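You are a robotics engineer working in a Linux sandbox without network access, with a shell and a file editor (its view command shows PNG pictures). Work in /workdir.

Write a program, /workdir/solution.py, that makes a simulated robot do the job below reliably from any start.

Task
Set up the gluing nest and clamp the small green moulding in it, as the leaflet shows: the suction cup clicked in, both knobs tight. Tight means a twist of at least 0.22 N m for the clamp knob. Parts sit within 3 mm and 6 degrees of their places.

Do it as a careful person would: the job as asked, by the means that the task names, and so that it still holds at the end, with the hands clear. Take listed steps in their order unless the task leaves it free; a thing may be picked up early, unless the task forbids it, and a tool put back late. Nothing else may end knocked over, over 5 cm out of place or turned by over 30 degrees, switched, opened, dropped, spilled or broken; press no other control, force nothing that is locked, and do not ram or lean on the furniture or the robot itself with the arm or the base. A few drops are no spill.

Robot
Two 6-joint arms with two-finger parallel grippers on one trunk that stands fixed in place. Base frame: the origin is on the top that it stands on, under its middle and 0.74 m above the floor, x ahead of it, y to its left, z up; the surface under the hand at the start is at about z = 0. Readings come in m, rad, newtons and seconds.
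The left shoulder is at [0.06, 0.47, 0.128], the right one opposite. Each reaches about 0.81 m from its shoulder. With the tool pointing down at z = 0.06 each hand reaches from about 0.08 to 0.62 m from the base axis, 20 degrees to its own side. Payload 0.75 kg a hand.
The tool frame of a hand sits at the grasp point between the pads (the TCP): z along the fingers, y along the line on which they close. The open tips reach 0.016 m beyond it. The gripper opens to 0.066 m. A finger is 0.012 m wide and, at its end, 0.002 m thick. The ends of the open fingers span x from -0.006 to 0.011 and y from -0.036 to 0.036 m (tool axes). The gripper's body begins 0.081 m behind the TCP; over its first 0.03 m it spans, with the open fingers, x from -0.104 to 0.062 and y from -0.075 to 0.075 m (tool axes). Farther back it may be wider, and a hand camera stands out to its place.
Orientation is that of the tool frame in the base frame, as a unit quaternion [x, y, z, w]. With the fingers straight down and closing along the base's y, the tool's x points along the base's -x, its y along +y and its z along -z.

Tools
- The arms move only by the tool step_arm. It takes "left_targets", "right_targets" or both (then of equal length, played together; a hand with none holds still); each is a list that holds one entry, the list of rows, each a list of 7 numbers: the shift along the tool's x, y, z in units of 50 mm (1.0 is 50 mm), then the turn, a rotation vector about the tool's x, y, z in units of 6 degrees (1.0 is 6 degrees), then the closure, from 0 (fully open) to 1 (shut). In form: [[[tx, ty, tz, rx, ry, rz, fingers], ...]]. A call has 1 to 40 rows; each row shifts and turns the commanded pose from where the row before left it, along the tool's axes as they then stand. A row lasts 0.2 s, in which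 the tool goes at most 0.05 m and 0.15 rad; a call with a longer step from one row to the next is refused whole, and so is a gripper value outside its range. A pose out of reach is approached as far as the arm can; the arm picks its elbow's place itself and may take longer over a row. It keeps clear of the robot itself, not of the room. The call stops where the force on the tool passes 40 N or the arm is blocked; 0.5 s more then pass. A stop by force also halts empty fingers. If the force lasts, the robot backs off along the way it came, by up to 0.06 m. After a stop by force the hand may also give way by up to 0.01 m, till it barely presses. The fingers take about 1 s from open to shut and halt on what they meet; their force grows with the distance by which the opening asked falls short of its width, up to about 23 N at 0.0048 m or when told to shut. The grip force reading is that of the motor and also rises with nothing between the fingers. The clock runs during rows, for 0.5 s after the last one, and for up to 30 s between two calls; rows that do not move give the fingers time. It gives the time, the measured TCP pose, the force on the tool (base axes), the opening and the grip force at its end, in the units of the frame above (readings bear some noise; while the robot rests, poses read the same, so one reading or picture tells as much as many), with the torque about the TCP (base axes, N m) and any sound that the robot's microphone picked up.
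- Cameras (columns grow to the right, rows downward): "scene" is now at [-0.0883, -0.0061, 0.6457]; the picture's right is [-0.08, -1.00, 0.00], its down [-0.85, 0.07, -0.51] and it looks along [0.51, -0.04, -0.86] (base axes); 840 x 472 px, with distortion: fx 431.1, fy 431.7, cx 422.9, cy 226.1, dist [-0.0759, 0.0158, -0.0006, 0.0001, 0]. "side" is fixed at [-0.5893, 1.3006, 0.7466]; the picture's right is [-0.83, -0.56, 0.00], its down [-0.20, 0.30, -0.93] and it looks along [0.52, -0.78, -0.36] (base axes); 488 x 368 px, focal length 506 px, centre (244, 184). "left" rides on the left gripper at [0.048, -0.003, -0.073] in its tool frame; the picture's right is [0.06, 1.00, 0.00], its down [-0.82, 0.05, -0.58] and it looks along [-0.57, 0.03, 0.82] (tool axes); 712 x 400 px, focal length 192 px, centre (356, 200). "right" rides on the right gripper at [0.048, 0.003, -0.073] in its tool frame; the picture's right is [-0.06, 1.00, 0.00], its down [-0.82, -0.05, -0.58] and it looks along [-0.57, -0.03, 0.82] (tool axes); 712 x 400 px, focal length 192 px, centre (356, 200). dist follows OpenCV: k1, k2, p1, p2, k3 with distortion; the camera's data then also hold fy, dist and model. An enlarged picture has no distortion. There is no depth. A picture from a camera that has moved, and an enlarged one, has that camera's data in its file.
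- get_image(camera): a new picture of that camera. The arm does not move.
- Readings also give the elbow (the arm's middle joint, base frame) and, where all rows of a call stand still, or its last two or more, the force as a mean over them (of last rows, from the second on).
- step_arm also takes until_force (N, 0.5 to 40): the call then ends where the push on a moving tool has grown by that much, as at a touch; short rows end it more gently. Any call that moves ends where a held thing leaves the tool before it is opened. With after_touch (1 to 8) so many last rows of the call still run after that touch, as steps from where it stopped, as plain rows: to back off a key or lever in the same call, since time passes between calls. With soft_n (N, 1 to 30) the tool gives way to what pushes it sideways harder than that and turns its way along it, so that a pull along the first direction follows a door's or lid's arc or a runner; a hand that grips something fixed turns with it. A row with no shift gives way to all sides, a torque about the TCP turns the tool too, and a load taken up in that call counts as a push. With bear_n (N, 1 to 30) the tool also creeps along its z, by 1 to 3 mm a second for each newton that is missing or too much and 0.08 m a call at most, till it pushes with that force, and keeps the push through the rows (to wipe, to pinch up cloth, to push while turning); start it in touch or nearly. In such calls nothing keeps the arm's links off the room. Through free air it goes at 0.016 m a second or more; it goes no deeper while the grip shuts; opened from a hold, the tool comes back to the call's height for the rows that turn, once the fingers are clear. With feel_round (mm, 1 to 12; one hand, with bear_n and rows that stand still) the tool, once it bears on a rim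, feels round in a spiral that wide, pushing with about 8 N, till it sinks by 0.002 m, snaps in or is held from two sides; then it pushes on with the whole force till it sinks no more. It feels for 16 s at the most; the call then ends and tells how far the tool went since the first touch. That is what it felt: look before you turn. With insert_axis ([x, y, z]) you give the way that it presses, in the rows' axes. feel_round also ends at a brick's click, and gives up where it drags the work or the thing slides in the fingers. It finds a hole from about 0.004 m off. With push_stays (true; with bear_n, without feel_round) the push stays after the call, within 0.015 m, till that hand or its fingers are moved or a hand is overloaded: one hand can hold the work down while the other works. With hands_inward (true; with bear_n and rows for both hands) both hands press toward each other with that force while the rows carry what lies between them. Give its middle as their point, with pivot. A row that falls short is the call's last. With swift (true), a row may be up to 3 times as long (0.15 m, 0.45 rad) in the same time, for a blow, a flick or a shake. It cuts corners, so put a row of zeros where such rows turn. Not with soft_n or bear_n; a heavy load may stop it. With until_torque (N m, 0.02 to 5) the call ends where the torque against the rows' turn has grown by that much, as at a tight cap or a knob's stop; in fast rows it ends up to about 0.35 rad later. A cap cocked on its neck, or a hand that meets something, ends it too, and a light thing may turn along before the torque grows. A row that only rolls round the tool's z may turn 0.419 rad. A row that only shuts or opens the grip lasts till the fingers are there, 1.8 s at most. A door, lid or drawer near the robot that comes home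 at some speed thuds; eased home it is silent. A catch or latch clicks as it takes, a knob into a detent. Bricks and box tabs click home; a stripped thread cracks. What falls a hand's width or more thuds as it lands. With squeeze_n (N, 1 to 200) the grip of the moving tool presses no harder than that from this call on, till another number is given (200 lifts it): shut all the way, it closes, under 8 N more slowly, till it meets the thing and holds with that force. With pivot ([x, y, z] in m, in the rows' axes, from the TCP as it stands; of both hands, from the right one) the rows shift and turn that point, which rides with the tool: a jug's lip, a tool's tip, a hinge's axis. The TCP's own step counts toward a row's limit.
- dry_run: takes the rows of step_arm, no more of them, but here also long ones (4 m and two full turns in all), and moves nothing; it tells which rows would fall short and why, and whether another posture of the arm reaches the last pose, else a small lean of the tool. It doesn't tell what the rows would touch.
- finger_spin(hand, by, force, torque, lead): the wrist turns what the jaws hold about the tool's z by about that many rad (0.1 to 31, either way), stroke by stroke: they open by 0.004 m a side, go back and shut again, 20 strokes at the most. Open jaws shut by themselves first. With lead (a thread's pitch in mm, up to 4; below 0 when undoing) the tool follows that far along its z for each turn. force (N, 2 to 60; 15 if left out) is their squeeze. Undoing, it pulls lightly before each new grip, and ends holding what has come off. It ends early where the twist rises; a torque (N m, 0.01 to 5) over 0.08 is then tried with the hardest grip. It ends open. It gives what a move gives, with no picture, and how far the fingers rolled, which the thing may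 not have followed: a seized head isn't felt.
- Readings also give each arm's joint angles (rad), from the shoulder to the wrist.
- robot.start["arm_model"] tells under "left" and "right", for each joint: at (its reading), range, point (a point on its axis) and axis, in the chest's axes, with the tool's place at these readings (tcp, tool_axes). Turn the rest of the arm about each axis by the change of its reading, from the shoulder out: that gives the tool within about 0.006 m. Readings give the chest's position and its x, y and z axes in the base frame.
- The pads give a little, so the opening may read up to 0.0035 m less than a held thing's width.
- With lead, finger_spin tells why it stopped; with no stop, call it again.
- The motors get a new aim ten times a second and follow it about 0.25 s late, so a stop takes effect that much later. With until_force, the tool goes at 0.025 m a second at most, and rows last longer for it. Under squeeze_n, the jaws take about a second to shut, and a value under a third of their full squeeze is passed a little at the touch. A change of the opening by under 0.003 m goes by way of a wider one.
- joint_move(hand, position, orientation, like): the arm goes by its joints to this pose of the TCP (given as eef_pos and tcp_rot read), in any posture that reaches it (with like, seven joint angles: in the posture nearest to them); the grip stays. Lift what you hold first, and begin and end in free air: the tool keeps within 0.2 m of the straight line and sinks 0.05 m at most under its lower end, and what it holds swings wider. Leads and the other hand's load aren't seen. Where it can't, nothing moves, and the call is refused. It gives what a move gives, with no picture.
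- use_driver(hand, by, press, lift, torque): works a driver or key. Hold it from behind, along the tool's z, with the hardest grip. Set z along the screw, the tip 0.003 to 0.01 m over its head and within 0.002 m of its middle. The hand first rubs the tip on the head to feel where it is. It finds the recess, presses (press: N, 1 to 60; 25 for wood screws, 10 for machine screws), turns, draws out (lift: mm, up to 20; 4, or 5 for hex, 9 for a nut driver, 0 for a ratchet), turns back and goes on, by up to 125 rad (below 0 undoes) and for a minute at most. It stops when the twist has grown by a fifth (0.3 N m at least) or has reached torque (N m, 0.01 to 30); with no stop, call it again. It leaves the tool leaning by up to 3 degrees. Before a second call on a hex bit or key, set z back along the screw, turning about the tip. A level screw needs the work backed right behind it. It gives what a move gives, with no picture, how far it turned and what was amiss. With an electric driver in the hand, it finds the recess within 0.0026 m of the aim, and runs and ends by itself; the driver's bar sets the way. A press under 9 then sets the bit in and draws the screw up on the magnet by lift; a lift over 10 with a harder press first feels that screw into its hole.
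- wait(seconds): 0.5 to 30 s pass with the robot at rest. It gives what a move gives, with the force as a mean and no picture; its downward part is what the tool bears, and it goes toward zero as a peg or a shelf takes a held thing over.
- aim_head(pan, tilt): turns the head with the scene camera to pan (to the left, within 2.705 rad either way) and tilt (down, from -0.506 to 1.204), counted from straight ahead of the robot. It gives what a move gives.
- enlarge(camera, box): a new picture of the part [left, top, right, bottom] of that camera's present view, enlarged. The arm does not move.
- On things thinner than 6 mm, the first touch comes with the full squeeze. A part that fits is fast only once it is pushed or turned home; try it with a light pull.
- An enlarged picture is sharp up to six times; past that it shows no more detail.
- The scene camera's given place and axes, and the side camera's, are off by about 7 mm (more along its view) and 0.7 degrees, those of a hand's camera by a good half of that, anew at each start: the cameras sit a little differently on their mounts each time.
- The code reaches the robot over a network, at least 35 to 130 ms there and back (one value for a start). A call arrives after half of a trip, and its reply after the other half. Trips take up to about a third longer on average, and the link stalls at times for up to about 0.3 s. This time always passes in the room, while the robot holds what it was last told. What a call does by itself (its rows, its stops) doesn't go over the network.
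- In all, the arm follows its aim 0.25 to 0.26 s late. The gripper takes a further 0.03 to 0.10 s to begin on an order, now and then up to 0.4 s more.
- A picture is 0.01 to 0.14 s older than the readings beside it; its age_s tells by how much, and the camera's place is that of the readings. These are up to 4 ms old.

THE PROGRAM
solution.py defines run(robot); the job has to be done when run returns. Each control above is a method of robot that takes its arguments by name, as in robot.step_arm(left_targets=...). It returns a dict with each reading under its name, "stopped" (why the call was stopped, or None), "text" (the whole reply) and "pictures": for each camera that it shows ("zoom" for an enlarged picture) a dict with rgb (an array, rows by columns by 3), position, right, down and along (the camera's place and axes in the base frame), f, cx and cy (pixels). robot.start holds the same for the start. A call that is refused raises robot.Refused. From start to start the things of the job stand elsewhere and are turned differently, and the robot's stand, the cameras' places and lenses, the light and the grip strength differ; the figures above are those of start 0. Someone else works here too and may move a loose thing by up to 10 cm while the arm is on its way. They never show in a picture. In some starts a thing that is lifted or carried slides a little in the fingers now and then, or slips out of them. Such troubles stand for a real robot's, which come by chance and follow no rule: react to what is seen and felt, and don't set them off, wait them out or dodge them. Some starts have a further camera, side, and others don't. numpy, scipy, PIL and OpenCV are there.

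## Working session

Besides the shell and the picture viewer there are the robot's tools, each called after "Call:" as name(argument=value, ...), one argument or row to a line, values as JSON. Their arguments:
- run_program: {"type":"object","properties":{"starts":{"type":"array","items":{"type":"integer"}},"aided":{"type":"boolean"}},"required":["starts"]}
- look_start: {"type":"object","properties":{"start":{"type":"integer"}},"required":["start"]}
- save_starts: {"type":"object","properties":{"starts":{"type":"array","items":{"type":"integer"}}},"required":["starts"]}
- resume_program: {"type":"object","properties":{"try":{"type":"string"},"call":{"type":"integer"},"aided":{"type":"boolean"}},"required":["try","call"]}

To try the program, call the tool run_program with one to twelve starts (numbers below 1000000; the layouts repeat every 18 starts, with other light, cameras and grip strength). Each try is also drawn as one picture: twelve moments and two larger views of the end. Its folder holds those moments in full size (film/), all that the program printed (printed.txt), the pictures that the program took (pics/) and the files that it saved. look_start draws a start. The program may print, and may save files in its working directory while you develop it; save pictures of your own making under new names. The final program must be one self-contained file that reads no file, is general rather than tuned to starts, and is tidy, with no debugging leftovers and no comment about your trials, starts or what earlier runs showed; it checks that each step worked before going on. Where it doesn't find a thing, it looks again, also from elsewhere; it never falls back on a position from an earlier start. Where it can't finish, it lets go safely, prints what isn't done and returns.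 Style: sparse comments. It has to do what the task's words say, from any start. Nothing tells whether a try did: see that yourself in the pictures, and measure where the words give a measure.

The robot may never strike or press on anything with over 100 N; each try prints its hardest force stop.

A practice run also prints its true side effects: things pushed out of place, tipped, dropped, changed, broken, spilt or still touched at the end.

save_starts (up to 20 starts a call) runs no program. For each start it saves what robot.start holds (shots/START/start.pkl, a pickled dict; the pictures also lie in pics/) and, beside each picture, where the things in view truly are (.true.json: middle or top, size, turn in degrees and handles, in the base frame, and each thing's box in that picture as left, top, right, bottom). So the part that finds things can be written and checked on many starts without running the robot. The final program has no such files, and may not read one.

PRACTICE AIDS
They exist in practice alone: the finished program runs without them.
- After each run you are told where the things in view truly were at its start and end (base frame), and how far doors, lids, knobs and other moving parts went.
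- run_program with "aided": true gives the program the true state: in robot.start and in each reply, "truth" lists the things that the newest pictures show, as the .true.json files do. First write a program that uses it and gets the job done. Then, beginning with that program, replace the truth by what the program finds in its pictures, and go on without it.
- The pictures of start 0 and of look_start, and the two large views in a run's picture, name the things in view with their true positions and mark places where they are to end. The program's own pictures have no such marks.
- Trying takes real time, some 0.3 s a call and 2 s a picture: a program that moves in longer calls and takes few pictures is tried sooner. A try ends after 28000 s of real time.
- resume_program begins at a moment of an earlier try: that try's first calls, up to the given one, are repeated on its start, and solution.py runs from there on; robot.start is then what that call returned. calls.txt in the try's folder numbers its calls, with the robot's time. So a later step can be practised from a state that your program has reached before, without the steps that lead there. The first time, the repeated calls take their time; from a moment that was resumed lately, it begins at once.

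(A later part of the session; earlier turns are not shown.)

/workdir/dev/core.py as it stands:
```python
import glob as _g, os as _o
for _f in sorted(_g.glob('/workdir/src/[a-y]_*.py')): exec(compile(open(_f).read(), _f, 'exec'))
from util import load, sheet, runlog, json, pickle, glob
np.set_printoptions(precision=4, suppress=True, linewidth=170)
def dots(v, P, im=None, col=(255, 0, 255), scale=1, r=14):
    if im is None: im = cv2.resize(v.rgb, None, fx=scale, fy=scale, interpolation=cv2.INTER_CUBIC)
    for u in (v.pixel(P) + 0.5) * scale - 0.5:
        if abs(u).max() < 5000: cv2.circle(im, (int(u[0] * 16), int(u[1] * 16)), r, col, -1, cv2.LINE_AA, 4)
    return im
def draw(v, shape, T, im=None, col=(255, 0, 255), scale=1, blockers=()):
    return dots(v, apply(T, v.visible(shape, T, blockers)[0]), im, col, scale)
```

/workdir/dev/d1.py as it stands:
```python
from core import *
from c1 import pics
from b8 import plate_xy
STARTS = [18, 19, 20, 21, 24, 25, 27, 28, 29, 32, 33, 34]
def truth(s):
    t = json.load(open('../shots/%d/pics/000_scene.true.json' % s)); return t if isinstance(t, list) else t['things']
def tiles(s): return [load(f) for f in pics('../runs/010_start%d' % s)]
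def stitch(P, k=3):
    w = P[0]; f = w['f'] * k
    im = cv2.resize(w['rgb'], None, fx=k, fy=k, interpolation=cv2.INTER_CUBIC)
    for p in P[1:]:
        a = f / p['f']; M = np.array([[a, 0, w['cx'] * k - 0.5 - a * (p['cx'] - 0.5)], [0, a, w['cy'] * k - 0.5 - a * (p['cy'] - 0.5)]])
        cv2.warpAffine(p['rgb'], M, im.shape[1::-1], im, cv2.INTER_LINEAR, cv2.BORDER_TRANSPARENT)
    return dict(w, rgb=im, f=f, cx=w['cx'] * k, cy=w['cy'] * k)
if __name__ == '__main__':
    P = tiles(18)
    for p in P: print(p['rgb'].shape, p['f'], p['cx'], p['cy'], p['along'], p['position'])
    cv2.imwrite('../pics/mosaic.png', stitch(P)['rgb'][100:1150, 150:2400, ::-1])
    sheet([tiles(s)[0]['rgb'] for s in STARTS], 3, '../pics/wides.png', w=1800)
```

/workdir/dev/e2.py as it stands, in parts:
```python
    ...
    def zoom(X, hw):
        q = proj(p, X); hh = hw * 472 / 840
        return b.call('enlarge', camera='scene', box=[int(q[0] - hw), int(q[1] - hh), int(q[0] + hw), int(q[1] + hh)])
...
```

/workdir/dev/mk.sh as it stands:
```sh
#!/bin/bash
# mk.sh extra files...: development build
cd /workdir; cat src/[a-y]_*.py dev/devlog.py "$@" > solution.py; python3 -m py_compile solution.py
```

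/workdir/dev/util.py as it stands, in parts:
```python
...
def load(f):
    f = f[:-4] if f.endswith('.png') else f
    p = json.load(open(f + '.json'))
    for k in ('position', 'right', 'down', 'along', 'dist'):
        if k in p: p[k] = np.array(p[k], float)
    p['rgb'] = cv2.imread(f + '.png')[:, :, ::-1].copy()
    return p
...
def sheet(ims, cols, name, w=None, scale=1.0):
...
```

```bash
cd /workdir && cat runs/013_start*/say.txt | grep TEXT | sed -E 's/^.*TEXT//; s/[-0-9.]+/#/g' | cut -c1-200 | sort | uniq -c | sort -rn | head -20; sed -n '/PLAN knob/,$p' runs/013_start3/say.txt | cut -c1-170 | head -70
```

```text
      3  step_arm stopped in row # (right hand): the torque grew by the amount asked; the commanded pose is now the measured one
      3  step_arm right hand out of reach, approached as far as the arm can: row # (row #: the arm would meet the robot's body; short by # m and # rad)
      3  step_arm heard: snap
      2  step_arm stopped in row # (left hand): the torque grew by the amount asked; the commanded pose is now the measured one
      1  step_arm stopped in row # (left hand): the held thing left the tool; the commanded pose is now the measured one
 581.2 c356 p112 PLAN knob right 0.05 from [ 369.34 -168.13   12.31] direct tilt 0.51 open 51.00
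 586.3 c358 p113   sight knob 0.84 137 [0.49 0.34] z 0.83 1.00
 594.2 c363 p113   width 34.90 of 35.00 miss [ 0.37 -0.46]
 597.3 c366 p114   in hand 0.86 132 [-0.15  0.11  0.48 -0.25  0.04 -0.  ] w 34.90
 604.2 c368 p115   plate right 0.95 74 moved [0. 0. 0.]
 604.2 c369 p116   in hand 0.81 124 [ 0.05 -0.03  0.05  0.25  0.08  0.  ] w 34.90
 608.4 c372 p116   want 8.00 is [-0.25 -0.18  7.68] ang [-0.23  0.46  0.12] F 8.30
 608.4 c373 p117   in hand 0.82 126 [ 0.17 -0.02  0.01  0.41 -0.22  0.  ] w 34.90
 608.4 c373 p117   placed 0.47 0.11
 611.0 c374 p117   stroke 2.74 0.01 w 34.90 None
 615.7 c376 p117   regrip 1.15 -2.86 0.01
 622.1 c379 p117   stroke 5.37 0.03 w 34.20 None
 626.4 c381 p117   regrip 0.73 -1.39 -0.02
 630.7 c383 p117   stroke 5.38 0.08 w 33.80 None
 635.0 c385 p117   regrip 1.13 -1.37 -0.01
 640.3 c387 p117   stroke 5.38 0.03 w 34.60 None
 644.6 c389 p117   regrip 0.57 -0.73 -0.01
 649.8 c391 p117   stroke 5.38 0.07 w 34.90 None
 654.1 c393 p117   regrip 0.21 0.07 0.06
 658.4 c395 p117   stroke 5.38 0.05 w 33.80 None
 662.7 c397 p117   regrip 0.90 1.68 0.01
 667.1 c399 p117   stroke 5.38 0.04 w 33.80 None
 671.5 c401 p117   regrip 1.20 1.96 -0.02
 675.1 c403 p117    TEXT step_arm stopped in row 10 (right hand): the torque grew by the amount asked; the commanded pose is now the measured one
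 675.1 c403 p117   stroke 2.96 -0.14 w 33.80 stopped in row 10 (right hand): the torque grew by the amount asked; the commanded pose is now the measured one
 677.9 c405 p117   regrip 1.61 1.68 0.05
 679.5 c407 p118   knob 0.87 140 [-0.04 -0.26  0.02] 1.00
 682.4 c409 p118   tighten -0.82 0.00 of 0.41
 683.8 c410 p118   tighten -0.62 0.01 of 0.41
 685.1 c411 p118   tighten -0.42 0.00 of 0.41
 686.5 c412 p118   tighten -0.22 0.02 of 0.41
 687.8 c413 p118   tighten -0.02 0.00 of 0.41
 689.2 c414 p118   tighten 0.18 0.03 of 0.41
 690.5 c415 p118   tighten 0.38 0.02 of 0.41
 692.0 c416 p118   tighten 0.58 0.06 of 0.41
 693.3 c417 p118   tighten 0.78 0.00 of 0.41
 694.7 c418 p118   tighten 0.98 0.01 of 0.41
 696.0 c419 p118   tighten 1.18 0.03 of 0.41
 697.4 c420 p118   tighten 1.38 0.04 of 0.41
 698.7 c421 p118   tighten 1.58 0.01 of 0.41
 700.1 c422 p118   tighten 1.78 0.00 of 0.41
 701.4 c423 p118   tighten 1.98 -0.01 of 0.41
 702.8 c424 p118   tighten 2.18 0.01 of 0.41
 704.2 c425 p118   tighten 2.38 0.00 of 0.41
 705.5 c426 p118   tighten 2.58 0.01 of 0.41
 712.5 c431 p119   sight knob 0.78 132 [0.95 0.19] z 72.95 1.00
 712.5 c431 p119 PLAN knob left 0.02 from [232.81  50.17  84.7 ] direct tilt 0.19 open 51.00
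 724.5 c435 p120   sight knob 0.73 119 [0.68 0.25] z 72.34 1.00
 732.3 c440 p120   width 34.90 of 35.00 miss [ 0.25 -2.89]
 733.3 c441 p120    TEXT step_arm stopped in row 2 (left hand): the torque grew by the amount asked; the commanded pose is now the measured one
 733.3 c441 p120   stroke 0.09 -0.20 w 34.90 stopped in row 2 (left hand): the torque grew by the amount asked; the commanded pose is now the measured one
 735.8 c443 p120   regrip 0.18 -1.77 -0.03
 735.8 c444 p121   knob 0.75 120 [ 0.02 -0.1  -0.04] 1.00
 738.6 c446 p121   tighten -0.82 0.26 of 0.40
 739.9 c447 p121   tighten -0.69 0.43 of 0.40
 744.4 c451 p122   sight knob 0.73 119 [0.27 0.37] z 72.35 1.00
 744.4 c451 p122 PLAN knob right 0.05 from [ 199.33 -332.97   13.34] direct tilt 0.54 open 51.00
 754.4 c455 p123   sight knob 0.85 139 [1.31 0.38] z 0.89 1.00
 761.7 c460 p123   width 34.90 of 35.00 miss [ 0.73 -0.52]
 764.8 c463 p124   in hand 0.84 127 [-0.19  0.06  0.89 -0.16 -0.02  0.  ] w 34.90
 771.7 c465 p125   plate right 0.87 201 moved [-0.    0.   -0.01]
 771.7 c466 p126   in hand 0.84 129 [ 0.09 -0.01 -0.06 -0.04  0.04 -0.  ] w 34.90
 781.3 c473 p126   want 8.00 is [ 0.32  0.57 10.14] ang [ 0.41  0.24 -0.08] F 3.50
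 781.3 c474 p127   in hand 0.81 124 [ 0.2   0.01 -0.23  0.02  1.31 -0.01] w 34.90
 781.3 c474 p127   placed 2.32 1.15
 783.5 c475 p127   stroke 2.62 -0.02 w 34.90 None
 787.8 c477 p127   regrip 0.83 -1.17 -0.05
 793.3 c479 p127   stroke 5.38 0.02 w 34.20 None
 797.6 c481 p127   regrip 0.48 -1.61 -0.02
 802.3 c483 p127   stroke 5.36 0.06 w 33.80 None
```

```bash
cd /workdir && sed -n '/PLAN suction/,$p' runs/013_start6/say.txt | cut -c1-170 | head -64; cat dev/h2.py
```

```text
  73.9 c43 p31 PLAN suction cup left 0.71 from [440.04 211.67  10.35] [360.   378.57   7.04] tilt 9.17 open 42.00
  91.9 c47 p32   sight suction cup 0.98 127 [1.27 0.34] z 6.74 0.15
  99.9 c52 p32   width 23.70 of 26.00 miss [ 0.97 -0.48]
 103.2 c55 p33   in hand 0.96 110 [ 0.05 -0.01  0.15 -0.   -0.32  0.24] w 23.70
 108.1 c57 p34   in hand 0.96 109 [-0.13  0.    0.03  0.    0.09 -0.07] w 23.80
 118.0 c64 p34 PLAN suction cup left 3.20 from [360.   400.    10.74] direct tilt 40.20 open 42.00
 126.3 c66 p35   sight suction cup 0.91 120 [1.76 1.04] z 6.19 0.15
 135.0 c72 p35   width 24.70 of 26.00 miss [ 0.25 -1.38]
 137.8 c74 p35    TEXT step_arm stopped in row 3 (left hand): the held thing left the tool; the commanded pose is now the measured one
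 137.8 c74 p35 TROUBLE advance the left arm was stopped (stopped in row 3 (left hand): the held thing left the tool; the commanded pose is now the measured one)
 142.0 c76 p35 TROUBLE put_aside the suction cup is not in the hand
 142.0 c76 p35 HUNT ['suction cup'] [0.36 0.4  0.03]
 144.9 c78 p36 HUNT ['suction cup'] None
 147.6 c81 p38 seed suction cup [370. 438.] 0.52 0.85 123 [0.15 6.73]
 147.6 c81 p38 PLAN suction cup left 3.36 from [362.34 410.14  10.08] direct tilt 41.14 open 42.00
 154.0 c83 p39   sight suction cup 1.00 64 [0.98 0.44] z 6.75 0.15
 163.9 c90 p39   width 24.80 of 26.00 miss [0.5  1.92]
 167.4 c93 p40   in hand 1.00 30 [-0.38 -0.23 -0.23  0.44 -1.14  0.36] w 24.80
 175.9 c95 p41   plate left 0.91 424 moved [0.04 0.04 0.22]
 175.9 c96 p42   in hand 1.00 28 [ 0.31 -0.15  0.52  0.17  1.73  0.19] w 24.80
 182.7 c101 p42   want 4.00 is [-0.14  0.13  3.83] ang [ 0.11 -0.34 -0.14] F 1.00
 184.1 c102 p42   want -1.00 is [ 0.28 -0.05  0.36] ang [ 0.1  -0.28 -0.19] F 4.10
 184.1 c103 p43   in hand 1.00 28 [-0.04 -0.01 -0.13  0.01 -0.77 -0.01] w 24.80
 184.1 c103 p43   placed 0.44 0.49
 185.4 c104 p43   press 11.10 
 186.7 c105 p43   press 10.90 
 187.9 c106 p43   press 13.30 
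 189.1 c107 p43   press 15.60 
 190.3 c108 p43   press 18.40 
 197.0 c113 p44   sight suction cup 1.00 30 [0.68 0.1 ] z 7.44 1.00
 197.0 c113 p44 PLAN suction cup left 0.01 from [245.62 -45.24  29.19] direct tilt 0.10 open 42.00
 211.8 c119 p44   press 13.00 
 213.1 c120 p44   press 16.40 
 214.3 c121 p44   press 14.40 
 215.5 c122 p44   press 19.70 
 216.7 c123 p44   press 20.70 
 217.9 c124 p44   press 22.80 
 219.1 c125 p44   press 25.40 
 220.3 c126 p44   press 26.90 
 221.5 c127 p44   press 30.40 
 229.2 c132 p45   sight suction cup 0.98 47 [0.32 0.22] z 7.40 1.00
 229.2 c132 p45 PLAN suction cup left 0.01 from [245.91 -45.1   29.15] direct tilt 0.27 open 42.00
 241.0 c140 p45   press 11.10 
 242.2 c141 p45   press 17.60 
 243.4 c142 p45   press 19.90 
 244.7 c143 p45   press 21.50 
 245.9 c144 p45   press 21.80 
 247.1 c145 p45   press 25.50 
 248.3 c146 p45   press 27.80 
 249.5 c147 p45   press 30.60 
 257.4 c152 p46   sight suction cup 1.00 48 [0.17 0.1 ] z 7.43 1.00
 257.4 c152 p46 PLAN suction cup left 0.00 from [245.75 -45.15  29.18] direct tilt 0.36 open 42.00
 266.2 c158 p46   press 15.60 
 267.4 c159 p46   press 16.40 
 268.6 c160 p46   press 18.60 
 269.8 c161 p46   press 20.00 
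 271.0 c162 p46   press 22.20 
 272.2 c163 p46   press 24.00 
 273.4 c164 p46   press 27.10 
 274.6 c165 p46   press 30.10 
 282.1 c170 p47   sight suction cup 0.98 46 [0.63 0.21] z 7.66 1.00
 282.1 c170 p47 PLAN suction cup left 0.01 from [245.9  -45.71  29.41] direct tilt 0.26 open 42.00
 291.5 c176 p47   press 14.40 
 292.7 c177 p47   press 16.90 
from core import *
import sys
L = pickle.load(open('../runs/%s/log.pkl' % sys.argv[1], 'rb'))
for e in L:
    if e['tag'] == 'run' and int(sys.argv[2]) <= e['call'] <= int(sys.argv[3]):
        print(e['call'], e['free'], e['n'], 'at', (e['at'][:3] * 1e3).round(0), 'err', ((e['at'] - e['q'])[:5] * 1e3).round(1), 'lead', ((e['cmd'] - e['q'])[:5] * 1e3).round(1), e['slack'][:5].astype(int), 'bias', (e['play'][:3] * 1e3).round(1))
```

```bash
cd /workdir && sed -n '/PLAN suction/,/PLAN rest/p' runs/013_start0/say.txt | cut -c1-170; cat > dev/x5.py <<'E'
def run(robot):
    s = robot.start
    hand = min(('left', 'right'), key=lambda h: s[h + '_eef_pos'][2])
    R = Rotation.from_quat(s[hand + '_tcp_rot']).as_matrix(); z0 = s[hand + '_eef_pos'][2]; out = []
    for k in range(20):
        row = [*map(float, R[2] * 0.002 / 0.05), 0, 0, 0, 1.0]
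        r = robot.step_arm(**{hand + '_targets': [[row] + [[0] * 6 + [1.0]] * 2]})
        out.append('%d:%.1f/%.0f/w%.1f%s%s' % (2 * k + 2, (r[hand + '_eef_pos'][2] - z0) * 1e3, r[hand + '_contact_force'][2], r[hand + '_width'] * 1e3, r.get('heard', ''), 'STOP' if r['stopped'] else ''))
    print(' '.join(out))
E
dev/mk.sh dev/x5.py
```

```text
  99.5 c59 p42 PLAN suction cup left 0.02 from [227.09 217.83  21.84] direct tilt 0.17 open 42.00
 109.5 c62 p43   sight suction cup 0.98 45 [0.53 0.08] z -0.29 1.00
 116.5 c67 p43   width 24.60 of 26.00 miss [ 0.49 -0.04]
 119.6 c70 p44   in hand 0.98 48 [ 0.2   0.01 -0.02 -0.3  -0.06  0.  ] w 24.60
 123.5 c72 p45   plate left 0.88 435 moved [ 0.01  0.   -0.02]
 123.5 c73 p46   in hand 0.98 48 [ 0.01  0.02  0.05  0.23  0.06 -0.  ] w 24.60
 129.9 c77 p46   want 4.00 is [0.05 0.28 5.5 ] ang [ 0.06 -0.02 -0.17] F 1.80
 131.4 c78 p46   want -1.00 is [-0.35 -0.09  0.45] ang [ 0.06  0.1  -0.15] F 3.20
 131.4 c79 p47   in hand 1.00 49 [-0.04 -0.03  0.    0.03 -0.22 -0.  ] w 24.60
 131.4 c79 p47   placed 0.57 0.16
 132.7 c80 p47    TEXT step_arm heard: snap
 132.7 c80 p47   press 10.60 snap
 140.1 c85 p48   sight suction cup 1.00 49 [0.49 0.29] z 7.54 1.00
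 140.1 c85 p48 PLAN rest block right 0.46 from [ 445.28 -438.32   16.39] direct tilt 0.10 open 56.00
```

Call:
resume_program(
  try="013_start6",
  call=108,
  aided=true,
)

```text
start 6: the program ran to its end; ended at 215 s after 20 calls; force stops 0; side effects: ns cup is still touched; picture: runs/015_start6/film.png
truly, at the start (base frame, m): nest pin middle [0.246, 0.414, 0.028], turned -116.0 degrees; nest pin middle [0.409, 0.336, 0.028], turned -3.0 degrees; nest pin middle [0.38, 0.056, 0.028], turned -122.0 degrees; small green moulding middle [0.159, 0.248, 0.011], turned 13.0 degrees; rest block middle [0.199, -0.547, 0.016], turned 114.0 degrees; brass spacer middle [0.422, -0.417, 0.018], turned -155.0 degrees; clamp strap middle [0.18, -0.229, 0.006], turned -175.0 degrees; clamp washer middle [0.386, -0.227, 0.015], turned -97.0 degrees; rest block middle [0.315, -0.267, 0.016], turned 17.0 degrees; brass spacer middle [0.386, -0.467, 0.018], turned -165.0 degrees; clamp strap middle [0.179, -0.308, 0.006], turned -16.0 degrees; clamp washer middle [0.37, -0.271, 0.015], turned -87.0 degrees; suction cup middle [0.433, 0.206, 0.01], turned -113.0 degrees; clamp knob middle [0.263, -0.348, 0.012], turned 124.0 degrees; clamp knob middle [0.341, -0.4, 0.012], turned 130.0 degrees; leaflet middle [0.527, -0.042, 0.133], turned -91.0 degrees
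truly, at the end (base frame, m): nest pin middle [0.246, 0.414, 0.028], turned -116.0 degrees; nest pin middle [0.409, 0.336, 0.028], turned -3.0 degrees; nest pin middle [0.38, 0.056, 0.028], turned -122.0 degrees; small green moulding middle [0.159, 0.248, 0.011], turned 13.0 degrees; rest block middle [0.199, -0.547, 0.016], turned 114.0 degrees; brass spacer middle [0.422, -0.417, 0.018], turned -155.0 degrees; clamp strap middle [0.18, -0.229, 0.006], turned -175.0 degrees; clamp washer middle [0.386, -0.227, 0.015], turned -97.0 degrees; rest block middle [0.315, -0.267, 0.016], turned 17.0 degrees; brass spacer middle [0.386, -0.467, 0.018], turned -165.0 degrees; clamp strap middle [0.179, -0.308, 0.006], turned -16.0 degrees; clamp washer middle [0.37, -0.271, 0.015], turned -87.0 degrees; suction cup middle [0.238, -0.05, 0.034], turned -131.0 degrees; clamp knob middle [0.263, -0.348, 0.012], turned 124.0 degrees; clamp knob middle [0.341, -0.4, 0.012], turned 130.0 degrees; leaflet middle [0.527, -0.042, 0.133], turned -91.0 degrees
2:0.0/19/w25.0 4:0.0/16/w25.0 6:-0.1/15/w25.0 8:-0.1/13/w25.0 10:-0.1/11/w25.0 12:0.0/9/w25.0 14:0.0/8/w25.0 16:0.0/6/w25.0 18:0.0/3/w25.0 20:0.0/1/w25.0 22:0.0/0/w25.0 24:0.0/-2/w24.7 26:0.0/-5/w24.7 28:0.0/-7/w24.7 30:1.8/-3/w24.7pop 32:2.1/-3/w24.7 34:2.4/-3/w24.7 36:2.7/-4/w24.7 38:3.1/-5/w24.7 40:5.0/-5/w24.7
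```

Call:
resume_program(
  try="013_start0",
  call=79,
  aided=true,
)

```text
start 0: the program ran to its end; ended at 154 s after 20 calls; force stops 0; side effects: ns cup is still touched; picture: runs/016_start0/film.png
truly, at the start (base frame, m): nest pin middle [0.626, 0.258, 0.028], turned 131.0 degrees; nest pin middle [0.497, 0.311, 0.028], turned -48.0 degrees; nest pin middle [0.337, 0.169, 0.028], turned 140.0 degrees; small green moulding middle [0.302, 0.339, 0.011], turned -105.0 degrees; rest block middle [0.406, -0.097, 0.016], turned -31.0 degrees; brass spacer middle [0.096, -0.073, 0.018], turned 148.0 degrees; clamp strap middle [0.624, -0.392, 0.006], turned -112.0 degrees; clamp washer middle [0.428, -0.195, 0.027], turned -90.0 degrees; rest block middle [0.442, -0.444, 0.016], turned 127.0 degrees; brass spacer middle [0.195, -0.338, 0.018], turned 94.0 degrees; clamp strap middle [0.351, -0.239, 0.006], turned -57.0 degrees; clamp washer middle [0.428, -0.245, 0.027], turned -90.0 degrees; suction cup middle [0.217, 0.211, 0.022], turned -57.0 degrees; clamp knob middle [0.462, -0.312, 0.012], turned -94.0 degrees; clamp knob middle [0.294, -0.546, 0.012], turned -99.0 degrees; leaflet middle [0.573, 0.013, 0.133], turned -90.0 degrees
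truly, at the end (base frame, m): nest pin middle [0.626, 0.258, 0.028], turned 131.0 degrees; nest pin middle [0.497, 0.311, 0.028], turned -48.0 degrees; nest pin middle [0.337, 0.169, 0.028], turned 140.0 degrees; small green moulding middle [0.302, 0.339, 0.011], turned -105.0 degrees; rest block middle [0.406, -0.097, 0.016], turned -31.0 degrees; brass spacer middle [0.096, -0.073, 0.018], turned 148.0 degrees; clamp strap middle [0.624, -0.392, 0.006], turned -112.0 degrees; clamp washer middle [0.428, -0.195, 0.027], turned -90.0 degrees; rest block middle [0.442, -0.444, 0.016], turned 127.0 degrees; brass spacer middle [0.195, -0.338, 0.018], turned 94.0 degrees; clamp strap middle [0.351, -0.239, 0.006], turned -57.0 degrees; clamp washer middle [0.428, -0.245, 0.027], turned -90.0 degrees; suction cup middle [0.286, 0.002, 0.051], turned -88.0 degrees; clamp knob middle [0.462, -0.312, 0.012], turned -94.0 degrees; clamp knob middle [0.294, -0.546, 0.012], turned -99.0 degrees; leaflet middle [0.573, 0.013, 0.133], turned -90.0 degrees
2:-0.9/3/w24.6snap 4:-0.9/1/w24.6 6:-0.9/-3/w24.6 8:-0.9/-8/w24.6 10:0.1/-1/w24.6pop 12:0.8/-2/w24.6 14:1.3/-3/w24.6 16:2.0/-2/w24.6 18:4.1/-4/w24.6 20:4.6/-4/w24.6 22:7.0/-2/w24.6 24:8.1/-3/w24.6 26:10.9/-2/w24.6 28:11.4/-1/w24.6 30:11.8/-1/w24.6 32:12.9/-2/w24.6 34:15.7/-2/w24.6 36:17.5/-3/w24.6 38:18.6/-2/w24.6 40:19.9/-2/w24.6
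```

Call:
resume_program(
  try="013_start0",
  call=80,
  aided=true,
)

```text
start 0: the program ran to its end; ended at 156 s after 20 calls; force stops 0; side effects: ns cup is still touched; picture: runs/017_start0/film.png
truly, at the start (base frame, m): nest pin middle [0.626, 0.258, 0.028], turned 131.0 degrees; nest pin middle [0.497, 0.311, 0.028], turned -48.0 degrees; nest pin middle [0.337, 0.169, 0.028], turned 140.0 degrees; small green moulding middle [0.302, 0.339, 0.011], turned -105.0 degrees; rest block middle [0.406, -0.097, 0.016], turned -31.0 degrees; brass spacer middle [0.096, -0.073, 0.018], turned 148.0 degrees; clamp strap middle [0.624, -0.392, 0.006], turned -112.0 degrees; clamp washer middle [0.428, -0.195, 0.027], turned -90.0 degrees; rest block middle [0.442, -0.444, 0.016], turned 127.0 degrees; brass spacer middle [0.195, -0.338, 0.018], turned 94.0 degrees; clamp strap middle [0.351, -0.239, 0.006], turned -57.0 degrees; clamp washer middle [0.428, -0.245, 0.027], turned -90.0 degrees; suction cup middle [0.217, 0.211, 0.022], turned -57.0 degrees; clamp knob middle [0.462, -0.312, 0.012], turned -94.0 degrees; clamp knob middle [0.294, -0.546, 0.012], turned -99.0 degrees; leaflet middle [0.573, 0.013, 0.133], turned -90.0 degrees
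truly, at the end (base frame, m): nest pin middle [0.626, 0.258, 0.028], turned 131.0 degrees; nest pin middle [0.497, 0.311, 0.028], turned -48.0 degrees; nest pin middle [0.337, 0.169, 0.028], turned 140.0 degrees; small green moulding middle [0.302, 0.339, 0.011], turned -105.0 degrees; rest block middle [0.406, -0.097, 0.016], turned -31.0 degrees; brass spacer middle [0.096, -0.073, 0.018], turned 148.0 degrees; clamp strap middle [0.624, -0.392, 0.006], turned -112.0 degrees; clamp washer middle [0.428, -0.195, 0.027], turned -90.0 degrees; rest block middle [0.442, -0.444, 0.016], turned 127.0 degrees; brass spacer middle [0.195, -0.338, 0.018], turned 94.0 degrees; clamp strap middle [0.351, -0.239, 0.006], turned -57.0 degrees; clamp washer middle [0.428, -0.245, 0.027], turned -90.0 degrees; suction cup middle [0.286, 0.002, 0.048], turned -88.0 degrees; clamp knob middle [0.462, -0.312, 0.012], turned -94.0 degrees; clamp knob middle [0.294, -0.546, 0.012], turned -99.0 degrees; leaflet middle [0.573, 0.013, 0.133], turned -90.0 degrees
2:0.0/8/w24.6 4:0.0/4/w24.6 6:0.0/2/w24.6 8:0.0/-4/w24.6 10:0.0/-3/w24.6 12:0.0/-8/w24.6 14:1.9/-2/w24.6pop 16:2.2/-2/w24.6 18:2.5/-2/w24.6 20:4.4/-2/w24.6 22:7.1/-2/w24.6 24:8.5/-1/w24.6 26:8.9/-2/w24.6 28:9.5/-1/w24.6 30:10.2/-1/w24.6 32:11.5/-2/w24.6 34:14.2/-3/w24.6 36:14.9/-2/w24.6 38:15.7/-2/w24.6 40:17.7/-3/w24.6
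```

```bash
cd /workdir; python3 - <<'E'
import pickle
L=pickle.load(open('/workdir/runs/013_start3/log.pkl','rb'))
T=[e for e in L if e['tag']=='call' and 'truth' in e['r']]
print(len(T)); 
for t in T[-1]['r']['truth']: print(t)
E
ls runs/013_start3; sed -n '/PLAN clamp washer\|PLAN washer/,/PLAN knob/p' runs/013_start3/say.txt | cut -c1-150 | head -50
```

```text
522
{'name': 'nest pin', 'centre': [0.28, -0.095, 0.033], 'size': [0.024, 0.024, 0.057], 'yaw': 6.0, 'tilt': 0, 'foot_top_z': [0.005, 0.062]}
{'name': 'nest pin', 'centre': [0.196, -0.095, 0.033], 'size': [0.024, 0.024, 0.057], 'yaw': -136.0, 'tilt': 0, 'foot_top_z': [0.005, 0.062]}
{'name': 'nest pin', 'centre': [0.196, -0.005, 0.033], 'size': [0.024, 0.024, 0.057], 'yaw': 77.0, 'tilt': 0, 'foot_top_z': [0.005, 0.062]}
{'name': 'small green moulding', 'centre': [0.251, -0.049, 0.062], 'size': [0.12, 0.14, 0.021], 'yaw': -90.0, 'tilt': 0, 'foot_top_z': [0.052, 0.073]}
{'name': 'rest block', 'centre': [0.238, -0.098, 0.036], 'size': [0.016, 0.04, 0.032], 'yaw': -90.0, 'tilt': 0, 'foot_top_z': [0.02, 0.052]}
{'name': 'brass spacer', 'centre': [0.239, -0.139, 0.038], 'size': [0.02, 0.02, 0.035], 'yaw': 83.0, 'tilt': 0, 'foot_top_z': [0.02, 0.055]}
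{'name': 'clamp strap', 'centre': [0.238, 0.036, 0.061], 'size': [0.077, 0.022, 0.012], 'yaw': 90.0, 'tilt': 0, 'foot_top_z': [0.055, 0.067]}
{'name': 'clamp washer', 'centre': [0.238, 0.04, 0.07], 'size': [0.024, 0.024, 0.005], 'yaw': 15.0, 'tilt': 0, 'foot_top_z': [0.067, 0.072]}
{'name': 'rest block', 'centre': [0.238, -0.002, 0.036], 'size': [0.016, 0.04, 0.032], 'yaw': -90.0, 'tilt': 0, 'foot_top_z': [0.02, 0.052]}
{'name': 'brass spacer', 'centre': [0.239, 0.04, 0.038], 'size': [0.02, 0.02, 0.035], 'yaw': 73.0, 'tilt': 0, 'foot_top_z': [0.02, 0.055]}
{'name': 'clamp strap', 'centre': [0.239, -0.135, 0.061], 'size': [0.077, 0.022, 0.012], 'yaw': -90.0, 'tilt': 0, 'foot_top_z': [0.055, 0.067]}
{'name': 'clamp washer', 'centre': [0.238, -0.14, 0.07], 'size': [0.024, 0.024, 0.005], 'yaw': 15.0, 'tilt': 0, 'foot_top_z': [0.067, 0.072]}
{'name': 'suction cup', 'centre': [0.238, -0.05, 0.03], 'size': [0.028, 0.028, 0.043], 'yaw': 4.0, 'tilt': 0, 'foot_top_z': [0.008, 0.051]}
{'name': 'clamp knob', 'centre': [0.238, -0.14, 0.084], 'size': [0.036, 0.036, 0.023], 'yaw': -176.0, 'tilt': 0, 'foot_top_z': [0.072, 0.095]}
{'name': 'clamp knob', 'centre': [0.238, 0.04, 0.084], 'size': [0.036, 0.036, 0.023], 'yaw': -101.0, 'tilt': 0, 'foot_top_z': [0.072, 0.095]}
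calls.txt
film
film.png
log.pkl
pics
printed.txt
say.txt
solution.py
 484.7 c302 p97 PLAN washer right 1.86 from [ 375.31 -233.59   26.26] direct tilt 0.53 open 40.00
 500.5 c304 p98   sight washer 0.91 105 [0.41 0.34] z 29.09 -1.00
 507.9 c309 p98   width 22.30 of 24.00 miss [ 0.55 -0.62]
 511.0 c312 p99   in hand 0.95 100 [ 0.14  0.03 -0.48  0.33  0.16  0.  ] w 22.30
 517.2 c314 p100   plate right 0.97 102 moved [ 0.01  0.01 -0.02]
 517.2 c315 p101   in hand 0.96 103 [ 0.11  0.02 -0.21 -0.38  0.2   0.  ] w 22.30
 521.3 c317 p101   want 10.70 is [ 0.25  0.98 17.05] ang [-0.35 -0.01  0.16] F 12.90
 521.3 c317 p101   BLOCKED
 523.5 c319 p102   in hand 0.96 102 [ 0.33  0.01 -0.38 -0.32  4.83 -0.02] w 22.30
 525.8 c321 p103   plate right 0.96 122 moved [-0.02 -0.   -0.  ]
 525.8 c322 p104   in hand 0.92 98 [ 0.02  0.01 -0.04 -0.07  0.1   0.01] w 22.30
 531.8 c326 p104   want 10.70 is [ 0.28  0.18 11.64] ang [0.3  0.11 0.04] F 2.10
 533.4 c327 p104   want 4.00 is [-0.01 -0.73  1.89] ang [-0.29  0.32  0.02] F 0.30
 534.6 c328 p104   want -1.00 is [ 0.05 -0.43  0.48] ang [-0.32  0.33  0.02] F 4.80
 534.6 c329 p105   in hand 0.94 77 [-0.08  0.    0.15 -0.15 -0.42  0.02] w 22.30
 534.6 c329 p105   placed 0.51 0.50
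 539.8 c333 p106   sight washer 0.91 93 [0.62 0.32] z 72.36 -1.00
 539.8 c333 p106 PLAN washer right 1.89 from [ 375.89 -283.62   26.14] direct tilt 0.31 open 40.00
 551.8 c335 p107   sight washer 0.89 102 [0.72 0.3 ] z 29.27 -1.00
 559.5 c340 p107   width 22.30 of 24.00 miss [ 0.99 -1.33]
 562.7 c343 p108   in hand 0.98 104 [-0.1   0.05 -0.12  0.26  0.32  0.  ] w 22.30
 568.9 c345 p109   plate right 0.80 172 moved [ 0.04  0.   -0.01]
 568.9 c346 p110   in hand 0.94 101 [ 0.07 -0.01 -0.03 -0.12  0.35  0.  ] w 22.30
 573.4 c349 p110   want 10.70 is [-0.07 -0.39 10.6 ] ang [ 0.28 -0.07 -0.04] F 1.30
 575.0 c350 p110   want 4.00 is [ 0.09 -0.24  4.53] ang [ 0.29 -0.08 -0.06] F 0.40
 576.4 c351 p110   want -1.00 is [ 0.3  -0.07  0.32] ang [ 0.36 -0.13 -0.07] F 8.70
 576.4 c352 p111   in hand 0.99 83 [-0.04  0.02  0.14 -0.28  0.29  0.  ] w 22.30
 576.4 c352 p111   placed 0.35 0.17
 581.2 c356 p112   sight washer 0.89 90 [0.59 0.13] z 72.34 -1.00
 581.2 c356 p112 PLAN knob right 0.05 from [ 369.34 -168.13   12.31] direct tilt 0.51 open 51.00
```

```bash
cd /workdir && sed -n '1,/PLAN suction/p' runs/013_start0/say.txt | cut -c1-150; grep -n -B1 -A6 "HUNT\|TROUBLE" runs/013_start0/say.txt | sed -n '30,90p' | cut -c1-150; cat dev/f1.py
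```

```text
   4.9 c6 p3 room plate 0.93 820 [296.05   6.67  19.14] [300.6    7.85  20.  ]
   4.9 c7 p4 room rack 0.74 198 [437.75 275.05   0.89] [439.86 277.78   0.  ]
   4.9 c8 p5 room washer holder 0.65 100 [ 434.65 -214.55   -0.23] [ 431.61 -213.25    0.  ]
   4.9 c9 p6 room leaflet 0.89 107 [486.05  18.58   1.46] [492.  18.   0.]
   4.9 c11 p8 seed moulding [302. 358.] 0.71 0.84 328 [1.   0.71]
   4.9 c12 p9 seed knob [ 306. -554.] 0.97 0.74 130 [1.   0.39]
   4.9 c13 p10 seed knob [ 480. -314.] 0.97 0.73 127 [1.   0.48]
   4.9 c14 p11 seed strap [ 634. -392.] 0.76 0.95 156 [ 1.  -0.1]
   4.9 c15 p12 seed strap [ 366. -244.] 0.33 0.95 165 [1.   0.38]
   4.9 c16 p13 seed suction cup [246. 232.] 0.74 0.98 65 [1.   0.09]
   4.9 c17 p14 seed spacer [ 208. -340.] 0.75 0.91 105 [ 1.   -0.32]
   4.9 c18 p15 seed spacer [110. -68.] 0.68 0.88 100 [ 1.   -0.33]
   4.9 c19 p16 seed rest block [ 466. -454.] 0.89 0.77 130 [1.   0.39]
   4.9 c20 p17 seed rest block [438. -94.] 0.74 0.74 125 [1.   0.49]
   4.9 c21 p18 seed nest pin [358. 180.] 0.64 0.87 135 [1.   0.15]
   4.9 c22 p19 seed nest pin [520. 322.] 0.49 0.85 137 [ 1.   -0.02]
   4.9 c23 p20 seed nest pin [ 440. -186.] 0.31 0.43 44 [-0.16 14.16]
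   4.9 c24 p21 seed nest pin [ 440. -254.] 0.29 0.39 52 [-0.16 26.54]
   4.9 c25 p22 seed nest pin [428. 186.] 0.20 0.32 19 [-0.16 14.86]
   4.9 c26 p23 seed nest pin [426. 352.] 0.19 0.50 22 [-0.02  8.33]
   4.9 c27 p24 seed nest pin [424. 230.] 0.18 0.26 36 [ 1.   -0.05]
   4.9 c28 p25 seed nest pin [464. 378.] 0.17 0.24 33 [ 1.   -0.32]
   4.9 c29 p26 holder 1 0.78 105 [ -0.7  -24.88  23.89] 1.00
   4.9 c29 p26 holder 1 0.80 106 [-0.68 25.15 23.79] 1.00
   4.9 c30 p27   tips left 1.00 74
  31.0 c32 p28   plate left 0.83 626 moved [ 5.05  3.31 -2.44]
  37.3 c34 p29   plate left 0.77 606 moved [2.31 1.35 0.96]
  40.0 c36 p30   plate left 0.82 584 moved [ 0.17 -0.13  0.56]
  44.1 c38 p31   plate left 0.83 670 moved [ 0.23 -0.03 -0.33]
  44.1 c39 p32   tips right 0.98 80
  60.4 c43 p33   plate right 0.78 634 moved [ 6.1  11.29  1.69]
  67.5 c45 p34   plate right 0.80 515 moved [ 0.34 -0.22 -0.22]
  71.2 c47 p35   plate right 0.79 641 moved [-0.09 -0.29 -0.28]
  78.0 c49 p36   plate right 0.80 555 moved [-0.06 -0.04 -0.02]
  78.0 c49 p36 HUNT ['nest pin'] [0.59 0.28 0.02]
  87.8 c53 p38 seed nest pin [422. 164.] 0.13 0.33 58 [-0.18 36.06]
  87.8 c54 p39 seed nest pin [652. 250.] 0.11 0.84 134 [ 1.  -0.1]
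  87.8 c55 p40 seed nest pin [360. 106.] 0.09 0.26 39 [-0.16 34.77]
  87.8 c55 p40 HUNT ['nest pin'] [ 0.58 -0.24  0.02]
  99.5 c59 p42 seed nest pin [ 426. -258.] 0.13 0.58 58 [ 1.   11.76]
  99.5 c59 p42 PLAN suction cup left 0.02 from [227.09 217.83  21.84] direct tilt 0.17 open 42.00
93- 274.6 c159 p76 seed nest pin [690. 284.] 0.25 0.80 97 [1.   0.18]
94- 274.6 c159 p76 PLAN nest pin left 0.42 from [346.32 175.01  28.8 ] direct tilt 10.07 open 30.30
95- 280.6 c161 p77   sight nest pin 0.86 125 [0.29 0.49] z 0.38 1.00
96- 288.1 c166 p77   width 13.30 of 14.30 miss [ 0.29 -1.18]
97- 291.1 c169 p78   in hand 0.93 113 [ 0.16  0.03  0.55 -0.1  -0.26  0.02] w 13.30
98- 294.7 c171 p79   plate left 0.86 318 moved [0.02 0.02 0.02]
from d1 import *
import sys, time
VERB = [True]
def say(*a):
    if VERB[0]: print(' '.join(np.array2string(np.asarray(x), precision=1, suppress_small=True) if isinstance(x, np.ndarray) else '%.2f' % x if isinstance(x, float) else str(x) for x in a))
import core; core.say = say; core.note = lambda *a, **k: None
class FakeHead:
    def __init__(s, start):
        P = tiles(start); s.wide = P[0]; s.mosaic = stitch(P); s.viewpoint = given_pose(P[0]); s.n = 0
    def blockers(s): return []
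    def look(s, centre=None, radius=None):
        s.n += 1
        if centre is None: return View(s.wide, s.viewpoint)
        m = s.mosaic; Q = apply(inv(s.viewpoint), centre); uv = m['f'] * Q[:2] / Q[2] + [m['cx'], m['cy']]
        half = max(m['f'] * radius * norm(Q) / Q[2] ** 2, 118) * np.array([1.77, 1]); a = np.maximum(uv - half, 0).astype(int); b = (uv + half).astype(int)
        return View(dict(rgb=m['rgb'][a[1]:b[1], a[0]:b[0]], f=m['f'], cx=m['cx'] - a[0], cy=m['cy'] - a[1]), s.viewpoint)
def compare(room, s):
    px, py = plate_xy(s); fix = frame(p=[px, py, PLATE_TOP]) @ inv(room.plate); out = []
    left = list(room.parts)
    for t in truth(s):
        kind = next((k for k, _ in STEPS if k.name in t['name']), None)
        if kind is None: continue
        c = [(norm(apply(fix @ p.pose, kind.shape.middle) - t['centre']), i) for i, p in enumerate(left) if p.kind is kind]
        if c and min(c)[0] < 0.02:
            p = left.pop(min(c)[1]); tilt = np.degrees(np.arccos(np.clip(p.pose[2, 2], -1, 1)))
            if kind.twins[1:]: tilt = min(tilt, 180 - tilt)
            if min(c)[0] > 0.005 or abs(tilt - t['tilt']) > 8: out.append('%s off %.0f mm tilt %.0f/%d' % (kind.name, min(c)[0] * 1e3, tilt, t['tilt']))
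        else: out.append('MISSED %s %s' % (kind.name, t['centre']))
    out += ['FALSE %s %s' % (p.kind.name, p.centre) for p in left]
    return out
if __name__ == '__main__':
    starts = [int(a) for a in sys.argv[1:]] or STARTS; VERB[0] = len(starts) < 3
    for s in starts:
        t0 = time.time(); head = FakeHead(s); room = find_room(head); find_parts(room, head)
        rel = lambda T: (inv(room.plate) @ T)[:2, 3] * 1e3
        print(s, 'secs %.0f pics %d' % (time.time() - t0, head.n), 'rack', rel(room.stands[1][1]).round(), 'holder', rel(room.holder).round(), 'leaf', rel(room.furniture[0][1]).round(), 'wall', rel(room.furniture[1][1]).round(), compare(room, s))
        pickle.dump(([T for _, T in room.stands], room.furniture[0][1], room.table, [(p.kind.name, p.pose) for p in room.parts]), open('room%d.pkl' % s, 'wb'))
```

```bash
cd /workdir/dev && ls ../runs/013_start0/pics | sed -n '1,100p' | grep png | tr '\n' ' '; cat core.py
```

```text
000_left.png 000_right.png 000_scene.png 000_side.png 004_scene.png 005_zoom.png 006_zoom.png 007_zoom.png 008_zoom.png 009_zoom.png 010_zoom.png 011_zoom.png 012_zoom.png 013_zoom.png 014_zoom.png 015_zoom.png 016_zoom.png 018_zoom.png 019_zoom.png 020_zoom.png 021_zoom.png 022_zoom.png 023_zoom.png 024_zoom.png 025_zoom.png 027_zoom.png 028_zoom.png 029_zoom.png 030_zoom.png 032_zoom.png 033_zoom.png 036_zoom.png 039_zoom.png 041_zoom.png 044_zoom.png 045_zoom.png 051_zoom.png 054_zoom.png 056_zoom.png 059_zoom.png 063_zoom.png 064_zoom.png 065_zoom.png 067_zoom.png 071_zoom.png 072_zoom.png 076_zoom.png 086_zoom.png 088_zoom.png 089_zoom.png import glob as _g, os as _o
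for _f in sorted(_g.glob('/workdir/src/[a-y]_*.py')): exec(compile(open(_f).read(), _f, 'exec'))
from util import load, sheet, runlog, json, pickle, glob
np.set_printoptions(precision=4, suppress=True, linewidth=170)
def dots(v, P, im=None, col=(255, 0, 255), scale=1, r=14):
    if im is None: im = cv2.resize(v.rgb, None, fx=scale, fy=scale, interpolation=cv2.INTER_CUBIC)
    for u in (v.pixel(P) + 0.5) * scale - 0.5:
        if abs(u).max() < 5000: cv2.circle(im, (int(u[0] * 16), int(u[1] * 16)), r, col, -1, cv2.LINE_AA, 4)
    return im
def draw(v, shape, T, im=None, col=(255, 0, 255), scale=1, blockers=()):
    return dots(v, apply(T, v.visible(shape, T, blockers)[0]), im, col, scale)
```

```bash
cd /workdir/dev && python3 - <<'E'
from util import *
fs=sorted(glob.glob('../runs/013_start0/pics/*zoom.png'))
ims=[cv2.imread(f)[:,:,::-1] for f in fs if any(k in f for k in ('063','064','065','067','071','072'))]
sheet(ims,2,'/tmp/s.png',w=1400)
E
```

```text
(no output)
```

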